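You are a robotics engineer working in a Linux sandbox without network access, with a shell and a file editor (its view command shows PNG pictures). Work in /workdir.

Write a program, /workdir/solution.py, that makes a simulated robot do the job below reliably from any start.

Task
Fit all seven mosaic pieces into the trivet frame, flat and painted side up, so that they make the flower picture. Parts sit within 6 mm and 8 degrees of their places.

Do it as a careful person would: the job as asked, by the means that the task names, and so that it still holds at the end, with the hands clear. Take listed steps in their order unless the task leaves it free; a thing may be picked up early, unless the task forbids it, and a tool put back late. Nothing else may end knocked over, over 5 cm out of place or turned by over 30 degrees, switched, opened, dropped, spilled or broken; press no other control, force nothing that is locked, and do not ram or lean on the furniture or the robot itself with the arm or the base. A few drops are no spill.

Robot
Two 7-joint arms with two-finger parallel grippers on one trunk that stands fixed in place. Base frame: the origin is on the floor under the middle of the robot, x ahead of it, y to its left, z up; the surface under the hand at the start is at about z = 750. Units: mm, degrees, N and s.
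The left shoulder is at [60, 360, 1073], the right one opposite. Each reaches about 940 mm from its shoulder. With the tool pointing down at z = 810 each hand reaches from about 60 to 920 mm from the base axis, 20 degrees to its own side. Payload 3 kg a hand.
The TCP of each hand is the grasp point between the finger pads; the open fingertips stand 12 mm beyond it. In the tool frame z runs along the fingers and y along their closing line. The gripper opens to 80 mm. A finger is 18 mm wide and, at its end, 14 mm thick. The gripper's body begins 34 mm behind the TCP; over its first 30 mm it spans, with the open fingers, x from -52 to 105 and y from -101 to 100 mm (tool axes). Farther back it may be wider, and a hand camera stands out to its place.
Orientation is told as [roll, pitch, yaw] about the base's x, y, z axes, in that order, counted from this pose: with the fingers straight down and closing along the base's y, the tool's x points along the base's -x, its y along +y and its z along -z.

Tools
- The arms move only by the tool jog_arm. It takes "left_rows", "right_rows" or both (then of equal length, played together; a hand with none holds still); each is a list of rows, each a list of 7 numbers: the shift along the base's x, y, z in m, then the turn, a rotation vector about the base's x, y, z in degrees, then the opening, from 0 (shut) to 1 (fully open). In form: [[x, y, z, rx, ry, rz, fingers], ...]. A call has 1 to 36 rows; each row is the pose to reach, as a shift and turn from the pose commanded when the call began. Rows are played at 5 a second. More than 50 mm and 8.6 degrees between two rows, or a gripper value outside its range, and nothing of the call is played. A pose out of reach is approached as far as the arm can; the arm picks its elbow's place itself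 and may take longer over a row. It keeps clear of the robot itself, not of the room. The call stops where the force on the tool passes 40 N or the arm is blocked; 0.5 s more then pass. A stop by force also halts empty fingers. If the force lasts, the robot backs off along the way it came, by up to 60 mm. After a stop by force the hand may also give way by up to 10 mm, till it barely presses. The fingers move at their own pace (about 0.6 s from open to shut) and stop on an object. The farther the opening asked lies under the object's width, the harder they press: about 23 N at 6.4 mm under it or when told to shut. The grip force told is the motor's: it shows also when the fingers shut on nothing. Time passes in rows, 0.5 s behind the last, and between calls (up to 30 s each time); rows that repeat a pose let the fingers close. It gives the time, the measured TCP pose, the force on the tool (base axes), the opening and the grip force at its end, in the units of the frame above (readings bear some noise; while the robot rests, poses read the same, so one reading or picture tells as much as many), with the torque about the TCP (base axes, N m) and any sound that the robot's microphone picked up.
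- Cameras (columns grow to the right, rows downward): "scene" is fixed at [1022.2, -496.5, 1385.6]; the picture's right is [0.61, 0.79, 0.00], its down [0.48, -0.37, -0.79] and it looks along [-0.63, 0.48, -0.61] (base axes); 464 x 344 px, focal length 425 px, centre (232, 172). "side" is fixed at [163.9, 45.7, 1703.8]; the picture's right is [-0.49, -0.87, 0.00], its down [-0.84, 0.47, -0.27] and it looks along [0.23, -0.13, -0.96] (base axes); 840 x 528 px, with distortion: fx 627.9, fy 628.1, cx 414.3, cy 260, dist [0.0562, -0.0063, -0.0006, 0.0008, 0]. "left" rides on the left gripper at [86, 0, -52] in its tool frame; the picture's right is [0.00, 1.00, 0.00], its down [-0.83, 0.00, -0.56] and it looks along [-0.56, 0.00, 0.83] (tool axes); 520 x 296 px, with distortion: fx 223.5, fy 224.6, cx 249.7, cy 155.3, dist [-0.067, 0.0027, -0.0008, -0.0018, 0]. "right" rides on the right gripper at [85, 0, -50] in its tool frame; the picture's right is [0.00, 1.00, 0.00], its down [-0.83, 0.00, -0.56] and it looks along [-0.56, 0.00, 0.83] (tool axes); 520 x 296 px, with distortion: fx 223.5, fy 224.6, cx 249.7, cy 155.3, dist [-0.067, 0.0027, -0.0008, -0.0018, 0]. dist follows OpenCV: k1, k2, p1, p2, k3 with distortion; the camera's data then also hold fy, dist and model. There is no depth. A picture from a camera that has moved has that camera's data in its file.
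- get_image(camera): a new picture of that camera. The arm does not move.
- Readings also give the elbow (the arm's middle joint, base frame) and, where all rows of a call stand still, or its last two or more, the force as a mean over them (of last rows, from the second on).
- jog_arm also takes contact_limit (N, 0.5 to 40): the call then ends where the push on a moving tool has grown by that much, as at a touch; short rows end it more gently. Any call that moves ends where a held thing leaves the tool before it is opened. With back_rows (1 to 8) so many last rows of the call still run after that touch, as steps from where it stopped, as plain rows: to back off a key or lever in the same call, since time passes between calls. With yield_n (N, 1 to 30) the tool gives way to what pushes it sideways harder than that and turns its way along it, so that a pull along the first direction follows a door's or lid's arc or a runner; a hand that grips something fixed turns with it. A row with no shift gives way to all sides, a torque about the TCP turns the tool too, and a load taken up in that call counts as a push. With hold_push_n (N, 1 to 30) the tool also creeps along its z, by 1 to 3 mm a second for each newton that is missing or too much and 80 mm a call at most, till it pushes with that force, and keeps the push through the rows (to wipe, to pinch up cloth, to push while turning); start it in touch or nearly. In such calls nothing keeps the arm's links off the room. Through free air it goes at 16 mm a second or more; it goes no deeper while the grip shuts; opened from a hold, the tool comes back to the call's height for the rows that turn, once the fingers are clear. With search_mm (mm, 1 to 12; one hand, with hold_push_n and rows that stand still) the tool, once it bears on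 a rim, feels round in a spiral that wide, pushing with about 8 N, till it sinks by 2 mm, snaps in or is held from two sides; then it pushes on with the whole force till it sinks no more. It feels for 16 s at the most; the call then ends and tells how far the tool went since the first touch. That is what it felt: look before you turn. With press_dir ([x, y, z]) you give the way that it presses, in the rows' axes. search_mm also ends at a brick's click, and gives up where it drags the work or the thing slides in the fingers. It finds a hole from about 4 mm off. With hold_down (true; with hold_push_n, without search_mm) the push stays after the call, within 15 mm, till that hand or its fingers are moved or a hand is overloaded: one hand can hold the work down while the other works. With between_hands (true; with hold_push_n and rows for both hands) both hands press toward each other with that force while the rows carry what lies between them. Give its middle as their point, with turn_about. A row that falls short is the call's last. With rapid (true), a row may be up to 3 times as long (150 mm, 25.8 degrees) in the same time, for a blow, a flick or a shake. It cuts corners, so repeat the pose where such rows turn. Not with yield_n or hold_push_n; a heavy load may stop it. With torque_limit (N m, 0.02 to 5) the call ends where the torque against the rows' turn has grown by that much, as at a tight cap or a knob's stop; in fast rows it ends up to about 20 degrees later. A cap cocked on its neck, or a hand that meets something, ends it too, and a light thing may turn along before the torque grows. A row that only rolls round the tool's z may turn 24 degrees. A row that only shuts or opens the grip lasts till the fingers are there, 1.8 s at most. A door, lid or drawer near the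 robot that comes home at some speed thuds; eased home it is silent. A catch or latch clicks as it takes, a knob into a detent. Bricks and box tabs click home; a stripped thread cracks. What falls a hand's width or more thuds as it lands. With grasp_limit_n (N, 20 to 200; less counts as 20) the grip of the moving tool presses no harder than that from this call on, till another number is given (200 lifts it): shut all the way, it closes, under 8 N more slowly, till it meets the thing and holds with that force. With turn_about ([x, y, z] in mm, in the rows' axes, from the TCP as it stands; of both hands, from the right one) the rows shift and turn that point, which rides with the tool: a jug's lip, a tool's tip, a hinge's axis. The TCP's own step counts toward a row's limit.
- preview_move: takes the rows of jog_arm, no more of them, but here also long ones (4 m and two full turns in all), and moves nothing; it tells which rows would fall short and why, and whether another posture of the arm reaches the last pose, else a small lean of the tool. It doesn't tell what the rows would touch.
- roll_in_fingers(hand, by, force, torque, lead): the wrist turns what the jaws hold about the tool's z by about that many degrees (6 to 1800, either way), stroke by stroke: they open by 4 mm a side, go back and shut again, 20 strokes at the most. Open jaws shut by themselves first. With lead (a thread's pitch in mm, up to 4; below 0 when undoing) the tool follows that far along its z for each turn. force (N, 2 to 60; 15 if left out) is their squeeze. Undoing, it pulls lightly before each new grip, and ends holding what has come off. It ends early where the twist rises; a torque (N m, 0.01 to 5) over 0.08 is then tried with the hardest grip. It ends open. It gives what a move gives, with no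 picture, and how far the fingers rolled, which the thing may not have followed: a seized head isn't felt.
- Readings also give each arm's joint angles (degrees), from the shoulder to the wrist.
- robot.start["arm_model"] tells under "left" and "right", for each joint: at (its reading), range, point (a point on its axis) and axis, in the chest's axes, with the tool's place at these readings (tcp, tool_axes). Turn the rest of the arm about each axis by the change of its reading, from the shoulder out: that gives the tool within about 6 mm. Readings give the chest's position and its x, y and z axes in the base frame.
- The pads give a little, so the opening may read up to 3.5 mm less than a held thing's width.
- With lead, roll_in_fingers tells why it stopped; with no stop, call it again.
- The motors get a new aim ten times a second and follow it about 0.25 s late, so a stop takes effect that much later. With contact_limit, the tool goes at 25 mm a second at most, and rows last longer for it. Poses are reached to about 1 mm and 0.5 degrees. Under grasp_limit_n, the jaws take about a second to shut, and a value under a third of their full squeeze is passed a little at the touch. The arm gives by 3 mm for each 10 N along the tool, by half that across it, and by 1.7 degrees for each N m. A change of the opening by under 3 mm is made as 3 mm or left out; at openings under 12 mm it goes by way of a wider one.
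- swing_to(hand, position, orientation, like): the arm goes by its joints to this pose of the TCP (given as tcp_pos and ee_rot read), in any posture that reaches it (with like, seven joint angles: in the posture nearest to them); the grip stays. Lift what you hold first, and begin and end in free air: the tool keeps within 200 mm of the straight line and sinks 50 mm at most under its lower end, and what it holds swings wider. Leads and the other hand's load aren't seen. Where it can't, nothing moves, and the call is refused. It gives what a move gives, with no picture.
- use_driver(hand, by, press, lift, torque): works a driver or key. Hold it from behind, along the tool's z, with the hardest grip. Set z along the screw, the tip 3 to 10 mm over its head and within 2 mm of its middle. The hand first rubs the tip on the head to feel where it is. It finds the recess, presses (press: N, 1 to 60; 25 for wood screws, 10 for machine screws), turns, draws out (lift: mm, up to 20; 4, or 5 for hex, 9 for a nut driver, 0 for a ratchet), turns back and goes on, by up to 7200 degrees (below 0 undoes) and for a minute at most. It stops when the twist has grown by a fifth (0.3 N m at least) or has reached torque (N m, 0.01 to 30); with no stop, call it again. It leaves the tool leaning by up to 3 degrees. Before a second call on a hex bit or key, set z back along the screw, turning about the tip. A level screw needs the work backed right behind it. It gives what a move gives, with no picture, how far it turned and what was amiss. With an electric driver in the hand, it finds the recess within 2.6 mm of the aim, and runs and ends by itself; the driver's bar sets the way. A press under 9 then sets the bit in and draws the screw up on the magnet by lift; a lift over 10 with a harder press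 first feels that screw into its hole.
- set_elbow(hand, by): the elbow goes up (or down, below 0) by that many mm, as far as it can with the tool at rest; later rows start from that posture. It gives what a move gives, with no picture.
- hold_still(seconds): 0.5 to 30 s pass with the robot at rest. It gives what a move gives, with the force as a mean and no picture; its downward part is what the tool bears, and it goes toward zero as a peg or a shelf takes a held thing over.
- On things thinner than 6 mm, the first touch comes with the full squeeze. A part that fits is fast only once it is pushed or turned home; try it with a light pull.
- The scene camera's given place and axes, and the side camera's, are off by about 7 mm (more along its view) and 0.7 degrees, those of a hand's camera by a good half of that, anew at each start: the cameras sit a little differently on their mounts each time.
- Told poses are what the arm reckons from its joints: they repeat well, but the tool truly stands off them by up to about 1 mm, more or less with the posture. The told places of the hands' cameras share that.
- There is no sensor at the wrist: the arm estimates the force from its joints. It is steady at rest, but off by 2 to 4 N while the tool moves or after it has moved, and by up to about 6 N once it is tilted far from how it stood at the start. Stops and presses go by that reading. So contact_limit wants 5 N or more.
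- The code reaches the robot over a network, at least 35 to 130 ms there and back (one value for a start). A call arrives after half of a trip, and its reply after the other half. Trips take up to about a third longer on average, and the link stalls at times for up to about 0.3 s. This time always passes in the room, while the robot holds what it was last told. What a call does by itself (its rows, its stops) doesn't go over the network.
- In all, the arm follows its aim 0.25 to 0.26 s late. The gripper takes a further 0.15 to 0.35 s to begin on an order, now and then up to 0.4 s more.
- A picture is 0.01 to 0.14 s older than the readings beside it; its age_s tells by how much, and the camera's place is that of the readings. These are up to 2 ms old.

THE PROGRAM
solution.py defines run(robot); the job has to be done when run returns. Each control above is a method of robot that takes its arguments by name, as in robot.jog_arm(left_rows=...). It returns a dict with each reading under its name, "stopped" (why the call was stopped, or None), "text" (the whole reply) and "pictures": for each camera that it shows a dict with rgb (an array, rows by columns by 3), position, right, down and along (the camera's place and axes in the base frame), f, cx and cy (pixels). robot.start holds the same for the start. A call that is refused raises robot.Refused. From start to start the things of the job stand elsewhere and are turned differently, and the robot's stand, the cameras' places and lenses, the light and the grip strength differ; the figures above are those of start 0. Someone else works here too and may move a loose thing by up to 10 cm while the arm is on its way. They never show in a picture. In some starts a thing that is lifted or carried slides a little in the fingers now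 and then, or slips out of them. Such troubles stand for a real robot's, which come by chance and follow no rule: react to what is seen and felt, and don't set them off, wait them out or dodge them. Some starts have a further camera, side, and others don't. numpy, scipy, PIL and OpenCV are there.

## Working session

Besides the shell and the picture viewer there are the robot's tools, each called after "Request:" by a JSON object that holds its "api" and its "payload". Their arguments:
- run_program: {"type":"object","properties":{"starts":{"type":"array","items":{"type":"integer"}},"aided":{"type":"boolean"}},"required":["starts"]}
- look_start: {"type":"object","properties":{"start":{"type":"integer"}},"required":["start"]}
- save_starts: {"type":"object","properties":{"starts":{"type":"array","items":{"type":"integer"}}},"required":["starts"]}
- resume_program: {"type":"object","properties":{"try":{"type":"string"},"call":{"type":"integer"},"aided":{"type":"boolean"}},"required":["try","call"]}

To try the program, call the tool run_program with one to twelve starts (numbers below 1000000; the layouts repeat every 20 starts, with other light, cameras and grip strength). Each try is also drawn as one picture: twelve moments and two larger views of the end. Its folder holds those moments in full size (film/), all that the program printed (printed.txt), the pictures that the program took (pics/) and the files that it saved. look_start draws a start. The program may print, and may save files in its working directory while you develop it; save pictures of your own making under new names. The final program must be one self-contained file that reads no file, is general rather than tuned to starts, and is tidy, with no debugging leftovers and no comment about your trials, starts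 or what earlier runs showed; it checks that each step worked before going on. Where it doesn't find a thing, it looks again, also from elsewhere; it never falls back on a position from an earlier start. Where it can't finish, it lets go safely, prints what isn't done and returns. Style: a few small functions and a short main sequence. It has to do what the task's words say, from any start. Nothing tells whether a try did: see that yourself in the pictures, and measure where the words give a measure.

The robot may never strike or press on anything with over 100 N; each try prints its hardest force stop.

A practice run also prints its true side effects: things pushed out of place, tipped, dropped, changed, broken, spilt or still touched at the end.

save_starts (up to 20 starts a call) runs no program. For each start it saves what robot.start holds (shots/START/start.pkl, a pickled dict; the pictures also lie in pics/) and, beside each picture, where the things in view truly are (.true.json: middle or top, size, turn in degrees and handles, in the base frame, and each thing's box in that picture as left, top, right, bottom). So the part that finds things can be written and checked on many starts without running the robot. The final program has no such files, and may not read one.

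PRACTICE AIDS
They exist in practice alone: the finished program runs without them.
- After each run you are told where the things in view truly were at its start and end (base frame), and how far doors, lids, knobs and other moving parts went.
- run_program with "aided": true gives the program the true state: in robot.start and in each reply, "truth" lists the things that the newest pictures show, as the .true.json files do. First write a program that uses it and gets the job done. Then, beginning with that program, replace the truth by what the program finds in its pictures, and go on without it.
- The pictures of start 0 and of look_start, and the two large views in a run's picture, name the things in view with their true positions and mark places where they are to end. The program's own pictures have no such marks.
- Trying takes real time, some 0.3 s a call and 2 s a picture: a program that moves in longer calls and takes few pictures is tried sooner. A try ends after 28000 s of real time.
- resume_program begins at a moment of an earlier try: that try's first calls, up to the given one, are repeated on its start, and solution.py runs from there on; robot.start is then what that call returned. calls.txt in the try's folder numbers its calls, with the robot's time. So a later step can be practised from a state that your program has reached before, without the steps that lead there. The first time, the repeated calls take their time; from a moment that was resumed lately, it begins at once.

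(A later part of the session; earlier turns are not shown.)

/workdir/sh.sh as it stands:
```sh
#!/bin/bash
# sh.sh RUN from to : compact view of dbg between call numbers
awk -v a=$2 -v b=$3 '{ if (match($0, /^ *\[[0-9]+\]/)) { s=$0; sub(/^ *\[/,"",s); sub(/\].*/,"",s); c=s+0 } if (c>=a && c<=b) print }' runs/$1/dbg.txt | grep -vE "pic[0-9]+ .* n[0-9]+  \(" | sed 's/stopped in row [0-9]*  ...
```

Request:
{"api": "run_program", "payload": {"starts": [100,101,102,103,104,105,113,114,115,116,107,109], "aided": true}}

```text
start 100: the program ran to its end; ended at 466 s after 258 calls; force stops 0; side effects: none; picture: runs/021_start100/film.png
truly, at the start (base frame, mm): trivet frame middle [592.0, 1.0, 756.0], turned -88.0 degrees; mosaic piece middle [418.0, -155.0, 756.0], turned -105.0 degrees; mosaic piece middle [497.0, -376.0, 756.0], turned -168.0 degrees; mosaic piece middle [633.0, 138.0, 756.0], turned 28.0 degrees; mosaic piece middle [470.0, 184.0, 756.0], turned -85.0 degrees; mosaic piece middle [452.0, 5.0, 756.0], turned 2.0 degrees; mosaic piece middle [583.0, -281.0, 756.0], turned -162.0 degrees; mosaic piece middle [588.0, -149.0, 756.0], turned 20.0 degrees; new tea light middle [730.0, 110.0, 761.0], turned -90.0 degrees; new tea light middle [742.0, 165.0, 761.0], turned -90.0 degrees; amber candle holder middle [800.0, 50.0, 767.0], turned -90.0 degrees; candle snuffer middle [848.0, 211.0, 759.0], turned -90.0 degrees
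truly, at the end (base frame, mm): trivet frame middle [593.0, 2.0, 756.0], turned -87.0 degrees; mosaic piece middle [590.0, -3.0, 764.0], turned -87.0 degrees; mosaic piece middle [629.0, 44.0, 764.0], turned -87.0 degrees; mosaic piece middle [638.0, -8.0, 764.0], turned -87.0 degrees; mosaic piece middle [623.0, -41.0, 764.0], turned -88.0 degrees; mosaic piece middle [557.0, -39.0, 764.0], turned -87.0 degrees; mosaic piece middle [547.0, 21.0, 764.0], turned -87.0 degrees; mosaic piece middle [564.0, 43.0, 764.0], turned -87.0 degrees
truly, parts that move: lighter trigger slides from 0 (shut) to 8 (open) mm: -0 at the start, -0 to -0 on the way, -0 at the end; pink booklet cover turns from 0 (shut) to 178 (open) degrees: -0 at the start, -0 to -0 on the way, -0 at the end
[137] INJECT top petals [-2.7 34.9] 28
[140] injected drop
[189] INJECT stem [  5.6 -49.7] -13
[192] injected drop
[237] INJECT flower centre [-4.5 -4. ] 0
[240] injected drop
[258] The mosaic is complete.
[258] real 527 cpu 76 pictures 67

start 101: the program ran to its end; ended at 1093 s after 626 calls; force stops 0; side effects: none; picture: runs/021_start101/film.png
truly, at the start (base frame, mm): trivet frame middle [727.0, 6.0, 756.0], turned -154.0 degrees; mosaic piece middle [588.0, -301.0, 756.0], turned -24.0 degrees; mosaic piece middle [574.0, 138.0, 756.0], turned 98.0 degrees; mosaic piece middle [783.0, 275.0, 756.0], turned -25.0 degrees; mosaic piece middle [595.0, 214.0, 756.0], turned -76.0 degrees; mosaic piece middle [582.0, 304.0, 756.0], turned 0.0 degrees; mosaic piece middle [616.0, -196.0, 756.0], turned 140.0 degrees; mosaic piece middle [685.0, -302.0, 756.0], turned 85.0 degrees; pink booklet cover middle [937.0, -360.0, 753.0], turned to -0.0 degrees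 (shut 0.0, open 178.0); pink booklet middle [937.0, -359.0, 751.0], turned -98.0 degrees; lid middle [1055.0, -190.0, 969.0], turned -50.0 degrees; ribbed modelling tool middle [911.0, -477.0, 754.0], turned -160.0 degrees; water bottle middle [1055.0, -190.0, 862.0], turned -50.0 degrees; candle glass middle [1020.0, -302.0, 780.0], turned -90.0 degrees; tea light middle [1019.0, -303.0, 765.0], turned -90.0 degrees
truly, at the end (base frame, mm): trivet frame middle [727.0, 8.0, 756.0], turned -153.0 degrees; mosaic piece middle [726.0, 3.0, 764.0], turned -63.0 degrees; mosaic piece middle [743.0, 60.0, 764.0], turned -64.0 degrees; mosaic piece middle [773.0, 17.0, 764.0], turned -64.0 degrees; mosaic piece middle [771.0, -19.0, 764.0], turned -64.0 degrees; mosaic piece middle [711.0, -45.0, 764.0], turned -64.0 degrees; mosaic piece middle [678.0, 6.0, 764.0], turned -64.0 degrees; mosaic piece middle [683.0, 34.0, 764.0], turned -64.0 degrees
truly, parts that move: pink booklet cover turns from 0 (shut) to 178 (open) degrees: -0 at the start, -0 to -0 on the way, -0 at the end; lighter trigger slides from 0 (shut) to 8 (open) mm: -0 at the start, -0 to -0 on the way, -0 at the end
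[95] The left hand didn't get there: stopped in row 19 (left hand): the held thing left the tool; the commanded pos
[116] The right hand didn't get there: stopped in row 4 (right hand): the held thing left the tool; the commanded po
[158] The right hand didn't get there: stopped in row 4 (right hand): the held thing left the tool; the commanded po
[222] The right hand didn't get there: stopped in row 4 (right hand): the held thing left the tool; the commanded po
[329] INJECT top petals [ 0. -0.] 0
[332] injected drop
[388] The left hand didn't get there: stopped in row 8 (left hand): the held thing left the tool; the commanded pose
[514] INJECT stem [ 0.4 -0.4] -1
[517] injected drop
[584] INJECT flower centre [-10.3 -22.8] 3
[587] injected drop
[626] The mosaic is complete.
[626] real 1105 cpu 153 pictures 164

start 102: the program ran to its end; ended at 521 s after 277 calls; force stops 0; side effects: none; picture: runs/021_start102/film.png
truly, at the start (base frame, mm): trivet frame middle [706.0, 103.0, 756.0], turned -93.0 degrees; mosaic piece middle [661.0, -147.0, 756.0], turned 69.0 degrees; mosaic piece middle [604.0, -284.0, 756.0], turned 43.0 degrees; mosaic piece middle [772.0, 239.0, 756.0], turned -174.0 degrees; mosaic piece middle [624.0, 262.0, 756.0], turned 60.0 degrees; mosaic piece middle [587.0, 356.0, 756.0], turned -40.0 degrees; mosaic piece middle [742.0, -283.0, 756.0], turned 125.0 degrees; mosaic piece middle [652.0, -51.0, 756.0], turned 172.0 degrees
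truly, at the end (base frame, mm): trivet frame middle [706.0, 102.0, 756.0], turned -92.0 degrees; mosaic piece middle [702.0, 97.0, 764.0], turned -92.0 degrees; mosaic piece middle [745.0, 141.0, 764.0], turned -92.0 degrees; mosaic piece middle [750.0, 89.0, 764.0], turned -92.0 degrees; mosaic piece middle [732.0, 57.0, 764.0], turned -92.0 degrees; mosaic piece middle [667.0, 63.0, 764.0], turned -92.0 degrees; mosaic piece middle [662.0, 125.0, 764.0], turned -92.0 degrees; mosaic piece middle [680.0, 146.0, 764.0], turned -92.0 degrees
truly, parts that move: pink booklet cover turns from 0 (shut) to 178 (open) degrees: -0 at the start, -0 to -0 on the way, -0 at the end; lighter trigger slides from 0 (shut) to 8 (open) mm: -0 at the start, -0 to -0 on the way, -0 at the end
[151] INJECT top petals [ 1.9 11.9] -7
[154] injected drop
[203] INJECT stem [  2.5 -11.7] -4
[206] injected drop
[254] INJECT flower centre [-1.1 -5.9] 4
[257] injected drop
[277] The mosaic is complete.
[277] real 594 cpu 85 pictures 67

start 103: the program ran to its end; ended at 466 s after 260 calls; force stops 0; side effects: none; picture: runs/021_start103/film.png
truly, at the start (base frame, mm): trivet frame middle [692.0, 177.0, 756.0], turned -95.0 degrees; mosaic piece middle [604.0, -150.0, 756.0], turned 17.0 degrees; mosaic piece middle [773.0, 25.0, 756.0], turned 175.0 degrees; mosaic piece middle [752.0, 347.0, 756.0], turned 65.0 degrees; mosaic piece middle [655.0, 381.0, 756.0], turned -180.0 degrees; mosaic piece middle [578.0, 321.0, 756.0], turned 0.0 degrees; mosaic piece middle [711.0, -125.0, 756.0], turned 116.0 degrees; mosaic piece middle [566.0, 27.0, 756.0], turned -15.0 degrees; pink booklet cover middle [937.0, -260.0, 753.0], turned to -0.0 degrees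 (shut 0.0, open 178.0); pink booklet middle [937.0, -259.0, 751.0], turned -98.0 degrees; ribbed modelling tool middle [912.0, -376.0, 754.0], turned -160.0 degrees
truly, at the end (base frame, mm): trivet frame middle [694.0, 180.0, 756.0], turned -95.0 degrees; mosaic piece middle [691.0, 176.0, 764.0], turned -95.0 degrees; mosaic piece middle [735.0, 217.0, 764.0], turned -95.0 degrees; mosaic piece middle [738.0, 165.0, 764.0], turned -95.0 degrees; mosaic piece middle [718.0, 134.0, 764.0], turned -95.0 degrees; mosaic piece middle [653.0, 144.0, 764.0], turned -95.0 degrees; mosaic piece middle [651.0, 205.0, 764.0], turned -95.0 degrees; mosaic piece middle [670.0, 226.0, 764.0], turned -95.0 degrees
truly, parts that move: pink booklet cover turns from 0 (shut) to 178 (open) degrees: -0 at the start, -0 to -0 on the way, -0 at the end; lighter trigger slides from 0 (shut) to 8 (open) mm: -0 at the start, -0 to -0 on the way, -0 at the end
[156] INJECT top petals [0.2 6. ] 5
[159] injected drop
[224] The left hand didn't get there: stopped in row 4 (left hand): the held thing left the tool; the commanded pose
[260] The mosaic is complete.
[260] real 539 cpu 71 pictures 63

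start 104: the program ran to its end; ended at 566 s after 313 calls; force stops 0; side effects: none; picture: runs/021_start104/film.png
truly, at the start (base frame, mm): trivet frame middle [607.0, 55.0, 756.0], turned 3.0 degrees; mosaic piece middle [487.0, -300.0, 756.0], turned -61.0 degrees; mosaic piece middle [626.0, -151.0, 756.0], turned 23.0 degrees; mosaic piece middle [585.0, 305.0, 756.0], turned 157.0 degrees; mosaic piece middle [450.0, 59.0, 756.0], turned 162.0 degrees; mosaic piece middle [534.0, 214.0, 756.0], turned -21.0 degrees; mosaic piece middle [472.0, -188.0, 756.0], turned -89.0 degrees; mosaic piece middle [449.0, -72.0, 756.0], turned 160.0 degrees; new tea light middle [730.0, 160.0, 761.0], turned -90.0 degrees; new tea light middle [742.0, 215.0, 761.0], turned -90.0 degrees; amber candle holder middle [800.0, 100.0, 767.0], turned -90.0 degrees; candle snuffer middle [848.0, 261.0, 759.0], turned -90.0 degrees; lid middle [905.0, -190.0, 969.0], turned -50.0 degrees; pink booklet cover middle [787.0, -360.0, 753.0], turned to -0.0 degrees (shut 0.0, open 178.0); pink booklet middle [787.0, -359.0, 751.0], turned -98.0 degrees; ribbed modelling tool middle [761.0, -477.0, 754.0], turned -160.0 degrees
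truly, at the end (base frame, mm): trivet frame middle [607.0, 57.0, 756.0], turned 4.0 degrees; mosaic piece middle [605.0, 53.0, 764.0], turned -86.0 degrees; mosaic piece middle [642.0, 100.0, 764.0], turned -86.0 degrees; mosaic piece middle [653.0, 48.0, 764.0], turned -86.0 degrees; mosaic piece middle [638.0, 15.0, 764.0], turned -86.0 degrees; mosaic piece middle [573.0, 15.0, 764.0], turned -86.0 degrees; mosaic piece middle [561.0, 74.0, 764.0], turned -86.0 degrees; mosaic piece middle [577.0, 98.0, 764.0], turned -86.0 degrees
truly, parts that move: pink booklet cover turns from 0 (shut) to 178 (open) degrees: -0 at the start, -0 to -0 on the way, -0 at the end; lighter trigger slides from 0 (shut) to 8 (open) mm: -0 at the start, -0 to -0 on the way, -0 at the end
[132] The left hand didn't get there: stopped in row 18 (left hand): the held thing left the tool; the commanded pos
[153] The top petals isn't seen where it was expected.
[172] INJECT top petals [-1.3  5.9] 3
[175] injected drop
[225] INJECT stem [-16.2 -47.3] 0
[228] injected drop
[271] INJECT flower centre [ -3.8 -11.4] 1
[274] injected drop
[313] The mosaic is complete.
[313] real 636 cpu 98 pictures 84

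start 105: the program ran to its end; ended at 392 s after 220 calls; force stops 0; side effects: none; picture: runs/021_start105/film.png
truly, at the start (base frame, mm): trivet frame middle [751.0, 68.0, 756.0], turned -9.0 degrees; mosaic piece middle [588.0, -139.0, 756.0], turned -74.0 degrees; mosaic piece middle [763.0, -97.0, 756.0], turned 13.0 degrees; mosaic piece middle [728.0, 380.0, 756.0], turned 150.0 degrees; mosaic piece middle [738.0, 230.0, 756.0], turned -116.0 degrees; mosaic piece middle [591.0, 398.0, 756.0], turned 54.0 degrees; mosaic piece middle [777.0, -224.0, 756.0], turned -103.0 degrees; mosaic piece middle [626.0, 248.0, 756.0], turned 34.0 degrees; new tea light middle [880.0, 260.0, 761.0], turned -90.0 degrees
truly, at the end (base frame, mm): trivet frame middle [746.0, 78.0, 756.0], turned -7.0 degrees; mosaic piece middle [742.0, 75.0, 764.0], turned -98.0 degrees; mosaic piece middle [789.0, 113.0, 764.0], turned -97.0 degrees; mosaic piece middle [788.0, 58.0, 764.0], turned -98.0 degrees; mosaic piece middle [766.0, 31.0, 764.0], turned -97.0 degrees; mosaic piece middle [703.0, 44.0, 764.0], turned -98.0 degrees; mosaic piece middle [704.0, 105.0, 764.0], turned -97.0 degrees; mosaic piece middle [724.0, 125.0, 764.0], turned -97.0 degrees
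truly, parts that move: pink booklet cover turns from 0 (shut) to 178 (open) degrees: -0 at the start, -0 to -0 on the way, -0 at the end; lighter trigger slides from 0 (shut) to 8 (open) mm: -0 at the start, -0 to -0 on the way, -0 at the end
[220] The mosaic is complete.
[220] real 460 cpu 51 pictures 51

start 113: the program ran to its end; ended at 505 s after 292 calls; force stops 0; side effects: none; picture: runs/021_start113/film.png
truly, at the start (base frame, mm): trivet frame middle [644.0, 103.0, 756.0], turned -93.0 degrees; mosaic piece middle [632.0, -192.0, 756.0], turned -7.0 degrees; mosaic piece middle [667.0, -115.0, 756.0], turned 102.0 degrees; mosaic piece middle [686.0, 249.0, 756.0], turned 119.0 degrees; mosaic piece middle [527.0, 260.0, 756.0], turned 19.0 degrees; mosaic piece middle [661.0, 345.0, 756.0], turned -51.0 degrees; mosaic piece middle [508.0, -35.0, 756.0], turned 75.0 degrees; mosaic piece middle [453.0, 101.0, 756.0], turned -156.0 degrees; new tea light middle [792.0, 265.0, 761.0], turned -90.0 degrees; new tea light middle [780.0, 210.0, 761.0], turned -90.0 degrees; pink booklet cover middle [837.0, -310.0, 753.0], turned to -0.0 degrees (shut 0.0, open 178.0); pink booklet middle [837.0, -309.0, 751.0], turned -98.0 degrees; candle snuffer middle [898.0, 311.0, 759.0], turned -90.0 degrees; ribbed modelling tool middle [812.0, -427.0, 754.0], turned -160.0 degrees; amber candle holder middle [850.0, 150.0, 767.0], turned -90.0 degrees; candle glass middle [920.0, -252.0, 780.0], turned -90.0 degrees
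truly, at the end (base frame, mm): trivet frame middle [645.0, 103.0, 756.0], turned -93.0 degrees; mosaic piece middle [642.0, 100.0, 764.0], turned -93.0 degrees; mosaic piece middle [684.0, 142.0, 764.0], turned -93.0 degrees; mosaic piece middle [689.0, 90.0, 764.0], turned -92.0 degrees; mosaic piece middle [671.0, 58.0, 764.0], turned -93.0 degrees; mosaic piece middle [606.0, 65.0, 764.0], turned -93.0 degrees; mosaic piece middle [602.0, 127.0, 764.0], turned -92.0 degrees; mosaic piece middle [620.0, 148.0, 764.0], turned -93.0 degrees
truly, parts that move: pink booklet cover turns from 0 (shut) to 178 (open) degrees: -0 at the start, -0 to -0 on the way, -0 at the end; lighter trigger slides from 0 (shut) to 8 (open) mm: -0 at the start, -0 to -0 on the way, -0 at the end
[174] INJECT top petals [-0.2  4. ] -4
[177] injected drop
[202] INJECT stem [ -8.8 -15.7] 17
[205] injected drop
[250] INJECT flower centre [ -0.5 -12. ] 4
[253] injected drop
[292] The mosaic is complete.
[292] real 603 cpu 74 pictures 71

start 114: the program ran to its end; ended at 655 s after 363 calls; force stops 0; side effects: none; picture: runs/021_start114/film.png
truly, at the start (base frame, mm): trivet frame middle [736.0, -1.0, 756.0], turned -91.0 degrees; mosaic piece middle [611.0, -293.0, 756.0], turned -7.0 degrees; mosaic piece middle [733.0, -155.0, 756.0], turned 167.0 degrees; mosaic piece middle [596.0, -34.0, 756.0], turned 12.0 degrees; mosaic piece middle [629.0, 203.0, 756.0], turned 112.0 degrees; mosaic piece middle [764.0, 144.0, 756.0], turned 50.0 degrees; mosaic piece middle [774.0, -320.0, 756.0], turned 44.0 degrees; mosaic piece middle [632.0, -157.0, 756.0], turned -15.0 degrees; new tea light middle [880.0, 110.0, 761.0], turned -90.0 degrees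; new tea light middle [892.0, 165.0, 761.0], turned -90.0 degrees
truly, at the end (base frame, mm): trivet frame middle [720.0, -12.0, 756.0], turned -90.0 degrees; mosaic piece middle [716.0, -17.0, 764.0], turned -90.0 degrees; mosaic piece middle [758.0, 28.0, 764.0], turned -90.0 degrees; mosaic piece middle [765.0, -25.0, 764.0], turned -90.0 degrees; mosaic piece middle [747.0, -56.0, 764.0], turned -90.0 degrees; mosaic piece middle [682.0, -51.0, 764.0], turned -90.0 degrees; mosaic piece middle [675.0, 10.0, 764.0], turned -90.0 degrees; mosaic piece middle [692.0, 32.0, 764.0], turned -90.0 degrees
truly, parts that move: lighter trigger slides from 0 (shut) to 8 (open) mm: -0 at the start, -0 to -0 on the way, -0 at the end; pink booklet cover turns from 0 (shut) to 178 (open) degrees: -0 at the start, -0 to -0 on the way, -0 at the end
[140] The right hand didn't get there: stopped in row 8 (right hand): the held thing left the tool; the commanded po
[285] INJECT flower centre [-12.7 -32.6] 10
[288] injected drop
[318] INJECT flower centre [ -7.2 -16.2] 5
[321] injected drop
[363] The mosaic is complete.
[363] real 705 cpu 91 pictures 90

start 115: the program ran to its end; ended at 711 s after 373 calls; force stops 0; side effects: none; picture: runs/021_start115/film.png
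truly, at the start (base frame, mm): trivet frame middle [794.0, 76.0, 756.0], turned -89.0 degrees; mosaic piece middle [712.0, -171.0, 756.0], turned -171.0 degrees; mosaic piece middle [701.0, -65.0, 756.0], turned 58.0 degrees; mosaic piece middle [652.0, 120.0, 756.0], turned -129.0 degrees; mosaic piece middle [763.0, 234.0, 756.0], turned 172.0 degrees; mosaic piece middle [648.0, 216.0, 756.0], turned -78.0 degrees; mosaic piece middle [771.0, -288.0, 756.0], turned -39.0 degrees; mosaic piece middle [818.0, -68.0, 756.0], turned -120.0 degrees
truly, at the end (base frame, mm): trivet frame middle [755.0, 84.0, 756.0], turned -90.0 degrees; mosaic piece middle [752.0, 81.0, 764.0], turned -89.0 degrees; mosaic piece middle [793.0, 125.0, 764.0], turned -90.0 degrees; mosaic piece middle [800.0, 72.0, 764.0], turned -90.0 degrees; mosaic piece middle [783.0, 41.0, 764.0], turned -90.0 degrees; mosaic piece middle [718.0, 45.0, 764.0], turned -90.0 degrees; mosaic piece middle [710.0, 106.0, 764.0], turned -90.0 degrees; mosaic piece middle [727.0, 128.0, 764.0], turned -90.0 degrees
truly, parts that move: pink booklet cover turns from 0 (shut) to 178 (open) degrees: -0 at the start, -0 to -0 on the way, -0 at the end; lighter trigger slides from 0 (shut) to 8 (open) mm: -0 at the start, -0 to -0 on the way, -0 at the end
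[136] The right hand didn't get there: stopped in row 4 (right hand): the held thing left the tool; the commanded po
[215] INJECT top petals [-32.3 -38.1] -9
[218] injected drop
[265] INJECT stem [  8.4 -49.3] 6
[268] injected drop
[307] The left hand didn't get there: it fell short.
[339] The left hand didn't get there: it fell short.
[373] The mosaic is complete.
[373] real 743 cpu 98 pictures 92

start 116: the program ran to its end; ended at 600 s after 329 calls; force stops 0; side effects: none; picture: runs/021_start116/film.png
truly, at the start (base frame, mm): trivet frame middle [684.0, 42.0, 756.0], turned -88.0 degrees; mosaic piece middle [490.0, -267.0, 756.0], turned -118.0 degrees; mosaic piece middle [624.0, -152.0, 756.0], turned 21.0 degrees; mosaic piece middle [615.0, 245.0, 756.0], turned -90.0 degrees; mosaic piece middle [541.0, 43.0, 756.0], turned -32.0 degrees; mosaic piece middle [520.0, 178.0, 756.0], turned -4.0 degrees; mosaic piece middle [606.0, -260.0, 756.0], turned -75.0 degrees; mosaic piece middle [458.0, -104.0, 756.0], turned -173.0 degrees; new tea light middle [780.0, 160.0, 761.0], turned -90.0 degrees; new tea light middle [792.0, 215.0, 761.0], turned -90.0 degrees; pink booklet cover middle [837.0, -360.0, 753.0], turned to -0.0 degrees (shut 0.0, open 178.0); pink booklet middle [837.0, -359.0, 751.0], turned -98.0 degrees; amber candle holder middle [850.0, 100.0, 767.0], turned -90.0 degrees
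truly, at the end (base frame, mm): trivet frame middle [686.0, 42.0, 756.0], turned -88.0 degrees; mosaic piece middle [683.0, 38.0, 764.0], turned -87.0 degrees; mosaic piece middle [722.0, 84.0, 764.0], turned -88.0 degrees; mosaic piece middle [731.0, 31.0, 764.0], turned -88.0 degrees; mosaic piece middle [715.0, -1.0, 764.0], turned -88.0 degrees; mosaic piece middle [650.0, 1.0, 764.0], turned -88.0 degrees; mosaic piece middle [640.0, 62.0, 764.0], turned -88.0 degrees; mosaic piece middle [657.0, 84.0, 764.0], turned -87.0 degrees
truly, parts that move: pink booklet cover turns from 0 (shut) to 178 (open) degrees: -0 at the start, -0 to -0 on the way, -0 at the end; lighter trigger slides from 0 (shut) to 8 (open) mm: -0 at the start, -0 to -0 on the way, -0 at the end
[133] INJECT top petals [-11.9  22. ] 0
[136] injected drop
[180] The stem isn't seen where it was expected.
[200] INJECT stem [-0.4 -6. ] 0
[203] injected drop
[249] INJECT flower centre [-4.8 -7.6] -1
[252] injected drop
[274] There is no room to take the flower centre as planned.
[293] There is no room to take the flower centre as planned.
[329] The mosaic is complete.
[329] real 694 cpu 102 pictures 92

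start 107: the program ran to its end; ended at 732 s after 377 calls; force stops 0; side effects: none; picture: runs/021_start107/film.png
truly, at the start (base frame, mm): trivet frame middle [779.0, 43.0, 756.0], turned -97.0 degrees; mosaic piece middle [640.0, 43.0, 756.0], turned -173.0 degrees; mosaic piece middle [757.0, -123.0, 756.0], turned -157.0 degrees; mosaic piece middle [816.0, 299.0, 756.0], turned -32.0 degrees; mosaic piece middle [826.0, 203.0, 756.0], turned -130.0 degrees; mosaic piece middle [705.0, 270.0, 756.0], turned -98.0 degrees; mosaic piece middle [831.0, -236.0, 756.0], turned -26.0 degrees; mosaic piece middle [725.0, -220.0, 756.0], turned -41.0 degrees
truly, at the end (base frame, mm): trivet frame middle [743.0, 65.0, 756.0], turned -97.0 degrees; mosaic piece middle [740.0, 62.0, 764.0], turned -96.0 degrees; mosaic piece middle [784.0, 102.0, 764.0], turned -97.0 degrees; mosaic piece middle [786.0, 49.0, 764.0], turned -97.0 degrees; mosaic piece middle [765.0, 19.0, 764.0], turned -97.0 degrees; mosaic piece middle [701.0, 31.0, 764.0], turned -97.0 degrees; mosaic piece middle [700.0, 92.0, 764.0], turned -96.0 degrees; mosaic piece middle [720.0, 112.0, 764.0], turned -96.0 degrees
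truly, parts that move: lighter trigger slides from 0 (shut) to 8 (open) mm: -0 at the start, -0 to -0 on the way, -0 at the end; pink booklet cover turns from 0 (shut) to 178 (open) degrees: -0 at the start, -0 to -0 on the way, -0 at the end
[81] The right hand didn't get there: stopped in row 4 (right hand): the held thing left the tool; the commanded po
[126] The left hand didn't get there: stopped in row 4 (left hand): the held thing left the tool; the commanded pose
[214] INJECT top petals [ 2.  17.9] 5
[217] injected drop
[266] The right hand didn't get there: stopped in row 4 (right hand): the held thing left the tool; the commanded po
[288] The right hand didn't get there: stopped in row 4 (right hand): the held thing left the tool; the commanded po
[335] INJECT flower centre [ -3.7 -11.4] -13
[338] injected drop
[377] The mosaic is complete.
[377] real 820 cpu 123 pictures 90

start 109: the program ran to its end; ended at 740 s after 442 calls; force stops 0; side effects: none; picture: runs/021_start109/film.png
truly, at the start (base frame, mm): trivet frame middle [819.0, -85.0, 756.0], turned 106.0 degrees; mosaic piece middle [670.0, -339.0, 756.0], turned 113.0 degrees; mosaic piece middle [666.0, -215.0, 756.0], turned 0.0 degrees; mosaic piece middle [684.0, 186.0, 756.0], turned -7.0 degrees; mosaic piece middle [617.0, 92.0, 756.0], turned 168.0 degrees; mosaic piece middle [693.0, 80.0, 756.0], turned 171.0 degrees; mosaic piece middle [775.0, -309.0, 756.0], turned 89.0 degrees; mosaic piece middle [646.0, -94.0, 756.0], turned -140.0 degrees; new tea light middle [942.0, 115.0, 761.0], turned -90.0 degrees; new tea light middle [930.0, 60.0, 761.0], turned -90.0 degrees
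truly, at the end (base frame, mm): trivet frame middle [765.0, -94.0, 756.0], turned 108.0 degrees; mosaic piece middle [762.0, -99.0, 764.0], turned -71.0 degrees; mosaic piece middle [789.0, -44.0, 764.0], turned -72.0 degrees; mosaic piece middle [809.0, -92.0, 764.0], turned -72.0 degrees; mosaic piece middle [805.0, -127.0, 764.0], turned -72.0 degrees; mosaic piece middle [742.0, -143.0, 764.0], turned -72.0 degrees; mosaic piece middle [716.0, -87.0, 764.0], turned -72.0 degrees; mosaic piece middle [726.0, -60.0, 764.0], turned -72.0 degrees
truly, parts that move: pink booklet cover turns from 0 (shut) to 178 (open) degrees: -0 at the start, -0 to -0 on the way, -0 at the end; lighter trigger slides from 0 (shut) to 8 (open) mm: -0 at the start, -0 to -0 on the way, -0 at the end
[315] The right hand didn't get there: stopped in row 13 (right hand): the held thing left the tool; the commanded p
[357] The right hand didn't get there: stopped in row 4 (right hand): the held thing left the tool; the commanded po
[421] INJECT flower centre [-1.4 -3.7] -3
[424] injected drop
[442] The mosaic is complete.
[442] real 789 cpu 100 pictures 103
```

```bash
cd /workdir && cat > brief.sh <<'EOF'
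#!/bin/bash
./sh.sh $1 $2 $3 | grep -E "GRASP|!!!|LAID|SLIDE|frame err|stop|pic[0-9]+ trivet|$4xxxx" | cut -c1-175
EOF
chmod +x brief.sh; ./brief.sh 021_start109 0 442 | grep -v "^    pic" | head -120
```

```text
    [7] stop: touch [ 0.6 -0.6  8.2  0.   0.1  0. ] [1.0, 0.1, 2.1] w 0.0
    [23] stop: touch [ 1.  -0.1  8.   0.   0.1  0. ] [0.2, 1.6, 1.8] w 0.0
    enclose [0. 0.] frame err [ 0.4  0.4 -0.6]
    LAID strays []
[47] t=108.2 GRASP trivet frame right cost 0.0 w 12.5 grip (-0.0,-72.8,9.3 yaw 180.0 tilt 0.0) to place
    enclose [0. 0.] frame err [0.6 0.5 0.3]
    LAID strays []
[56] t=125.3 GRASP two dots right cost 13.6 w 50.4 grip (2.3,-14.0,6.5 yaw 90.0 tilt 0.0) to place
    enclose [0. 0.] frame err [0.6 0.4 0.3]
    LAID two d[-0.7  1.  -0. ] strays []
[78] t=160.9 GRASP three dots right cost 2.1 w 60.2 grip (3.6,-3.6,6.5 yaw -135.1 tilt 0.0) to place
    [92] stop: touch [ 0.1  0.3  1.6  0.   0.1 -0.2] [0.4, 1.3, 1.3] w 59.2
    enclose [0. 0.] frame err [0.2 0.4 0.2]
    LAID three[ 0.6 -0.6 -0.3] two d[-0.6  1.  -0.1] strays []
[98] t=191.6 GRASP side petals right cost 6.9 w 44.1 grip (-4.9,0.0,6.5 yaw -90.0 tilt 0.0) to place
    enclose [0. 0.] frame err [ 1.1 -0.3 -0.6]
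    LAID three[ 0.4 -0.3 -0.3] two d[-0.5  0.9 -0.1] strays ['side petals']
[120] t=225.0 GRASP side petals right cost 7.8 w 44.1 grip (-4.9,0.0,6.5 yaw 90.0 tilt 0.0) to place
    enclose [0.1 0. ] frame err [ 1.1 -0.4 -0.5]
    LAID side [0.6 1.  0.1] three[ 0.4 -0.4 -0. ] two d[-0.5  0.9 -0.1] strays []
[142] t=257.9 GRASP leaves right cost 1.1 w 43.9 grip (4.6,0.0,6.5 yaw 90.0 tilt 0.0) to place
    enclose [0. 0.] frame err [ 0.6  0.2 -0.2]
    LAID side [0.5 1.  0.1] three[ 0.4 -0.3  0. ] two d[-0.4  0.9 -0. ] strays ['leaves']
[164] t=293.5 GRASP leaves right cost 0.4 w 43.9 grip (4.6,0.0,6.5 yaw 90.0 tilt 0.0) to place
    enclose [0. 0.] frame err [ 0.7 -0.3 -0. ]
    LAID side [0.5 0.9 0.1] three[ 0.4 -0.3  0.1] two d[-0.4  0.9  0. ] strays ['leaves']
[186] t=331.7 GRASP leaves right cost 0.4 w 43.9 grip (4.6,0.0,6.5 yaw 90.0 tilt 0.0) to place
    enclose [0. 0.] frame err [ 0.1  0.1 -0.6]
    LAID side [0.5 0.9 0.2] three[ 0.4 -0.2  0. ] two d[-0.2  0.8  0. ] strays ['leaves']
[206] t=361.2 GRASP leaves right cost 0.4 w 43.9 grip (4.6,0.0,6.5 yaw 90.0 tilt 0.0) to place
    enclose [0. 0.] frame err [ 0.4 -0.3 -0.4]
    LAID side [0.5 0.9 0.1] three[ 0.5 -0.2  0.1] two d[-0.1  0.8  0. ] strays ['leaves']
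[226] t=389.1 GRASP leaves right cost 0.4 w 43.9 grip (4.6,0.0,6.5 yaw 90.0 tilt 0.0) to place
    enclose [0. 0.] frame err [ 0.1  0.  -0.1]
    LAID side [0.4 0.9 0.2] three[ 0.5 -0.2  0.1] two d[0.1 0.8 0.1] strays ['leaves']
[246] t=417.7 GRASP leaves right cost 0.4 w 43.9 grip (4.6,0.0,6.5 yaw 90.0 tilt 0.0) to place
    enclose [0. 0.] frame err [1.  0.7 0.1]
    LAID side [0.4 0.9 0.2] three[ 0.5 -0.2  0.1] two d[0.1 0.8 0. ] strays ['leaves']
[268] t=453.0 GRASP leaves right cost 0.4 w 43.9 grip (4.6,0.0,6.5 yaw 90.0 tilt 0.0) to place
    [282] stop: touch [ 0.5 -0.1  0.9  0.2  0.1 -0.1] [0.5, 0.7, -0.2] w 43.0
    enclose [0. 0.] frame err [0.2 0.5 0.1]
    LAID side [0.4 0.9 0.2] three[ 0.6 -0.1  0.1] two d[0.2 0.8 0.1] strays ['leaves']
[288] t=481.1 GRASP leaves right cost 0.4 w 43.9 grip (4.6,0.0,6.5 yaw 90.0 tilt 0.0) to place
    enclose [0. 0.] frame err [ 0.4 -0.1 -0.5]
    LAID leave[-0.2  0.3 -0.2] side [0.4 0.8 0.3] three[ 0.6 -0.1  0.2] two d[0.3 0.8 0. ] strays []
[308] t=510.0 GRASP top petals right cost 52.0 w 57.3 grip (-5.6,3.4,9.9 yaw 58.3 tilt 15.0) to place
    [315] stop: the held thing left the tool; the commanded pose is now th [-5.5 11.1 -0.  -0.2  0.3  2.6] [-0.1, -0.3, 0.1] w 16.6
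!!! The right hand didn't get there: the held thing left the tool; the commanded pose is now the measured one.
    enclose [0. 0.] frame err [ 0.3 -0.2 -0.5]
    LAID leave[-0.2  0.3 -0.1] side [0.5 0.8 0.3] three[ 0.7 -0.1  0.3] two d[0.  0.9 0.2] strays ['top petals']
[333] t=561.3 GRASP top petals right cost 53.9 w 65.7 grip (6.1,5.5,9.9 yaw 102.9 tilt 15.0) to place
    enclose [0. 0.] frame err [ 0.4 -0.4 -0.5]
    LAID top p[-0.  -1.6  0.3] leave[-0.1  0.4 -0.2] side [0.5 0.9 0.3] three[0.6 0.  0.2] two d[0.1 0.8 0.1] strays []
[351] t=588.1 GRASP stem right cost 12.4 w 41.4 grip (6.0,4.4,6.5 yaw 0.0 tilt 0.0) to place
    [357] stop: the held thing left the tool; the commanded pose is now the [-0.2 -0.5  0.  -0.1 -0.   0. ] [0.6, 0.0, 1.0] w 29.7
!!! The right hand didn't get there: the held thing left the tool; the commanded pose is now the measured one.
    enclose [0. 0.] frame err [ 0.9 -0.1 -0.5]
    LAID top p[ 0.1 -1.4  0.3] leave[-0.2  0.3  0. ] side [0.5 0.9 0. ] three[0.7 0.1 0.2] two d[0.2 0.9 0.3] strays []
[372] t=627.7 GRASP stem right cost 20.3 w 41.4 grip (6.0,4.4,6.5 yaw -180.0 tilt 0.0) to place
    enclose [0.1 0. ] frame err [ 0.5  0.6 -0.3]
    LAID top p[-0.  -1.4  0.2] leave[-0.5  0.5 -0.1] side [0.5 0.9 0.3] three[ 0.7 -0.1  0.2] two d[0.  0.9 0.1] strays ['stem']
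[393] t=657.8 GRASP stem right cost 8.3 w 43.0 grip (0.5,1.4,6.5 yaw 161.3 tilt 0.0) to place
    enclose [0. 0.] frame err [ 0.6  0.6 -0.3]
    LAID stem[ 0.2 -0.5 -0. ] top p[ 0.  -1.5  0.2] leave[-0.2  0.4 -0.2] side [0.5 0.9 0.3] three[0.7 0.  0.2] two d[0.3 0.8 0. ] strays []
[413] t=681.1 GRASP flower centre right cost 28.3 w 57.6 grip (-0.9,0.9,8.0 yaw -134.6 tilt 0.0) to place
!!! INJECT flower centre [-1.4 -3.7] -3
!!! injected drop
    enclose [0. 0.] frame err [ 0.8  0.3 -0.4]
    LAID flowe[ 1.  -0.7  0.9] stem[ 0.1 -0.5  0. ] top p[ 0.1 -1.4  0.2] leave[-0.2  0.4  0.1] side [0.3 0.8 0.1] three[0.6 0.  0. ] two d[0.3 0.6 0.2] strays []
!!! The mosaic is complete.
!!! real 789 cpu 100 pictures 103
```

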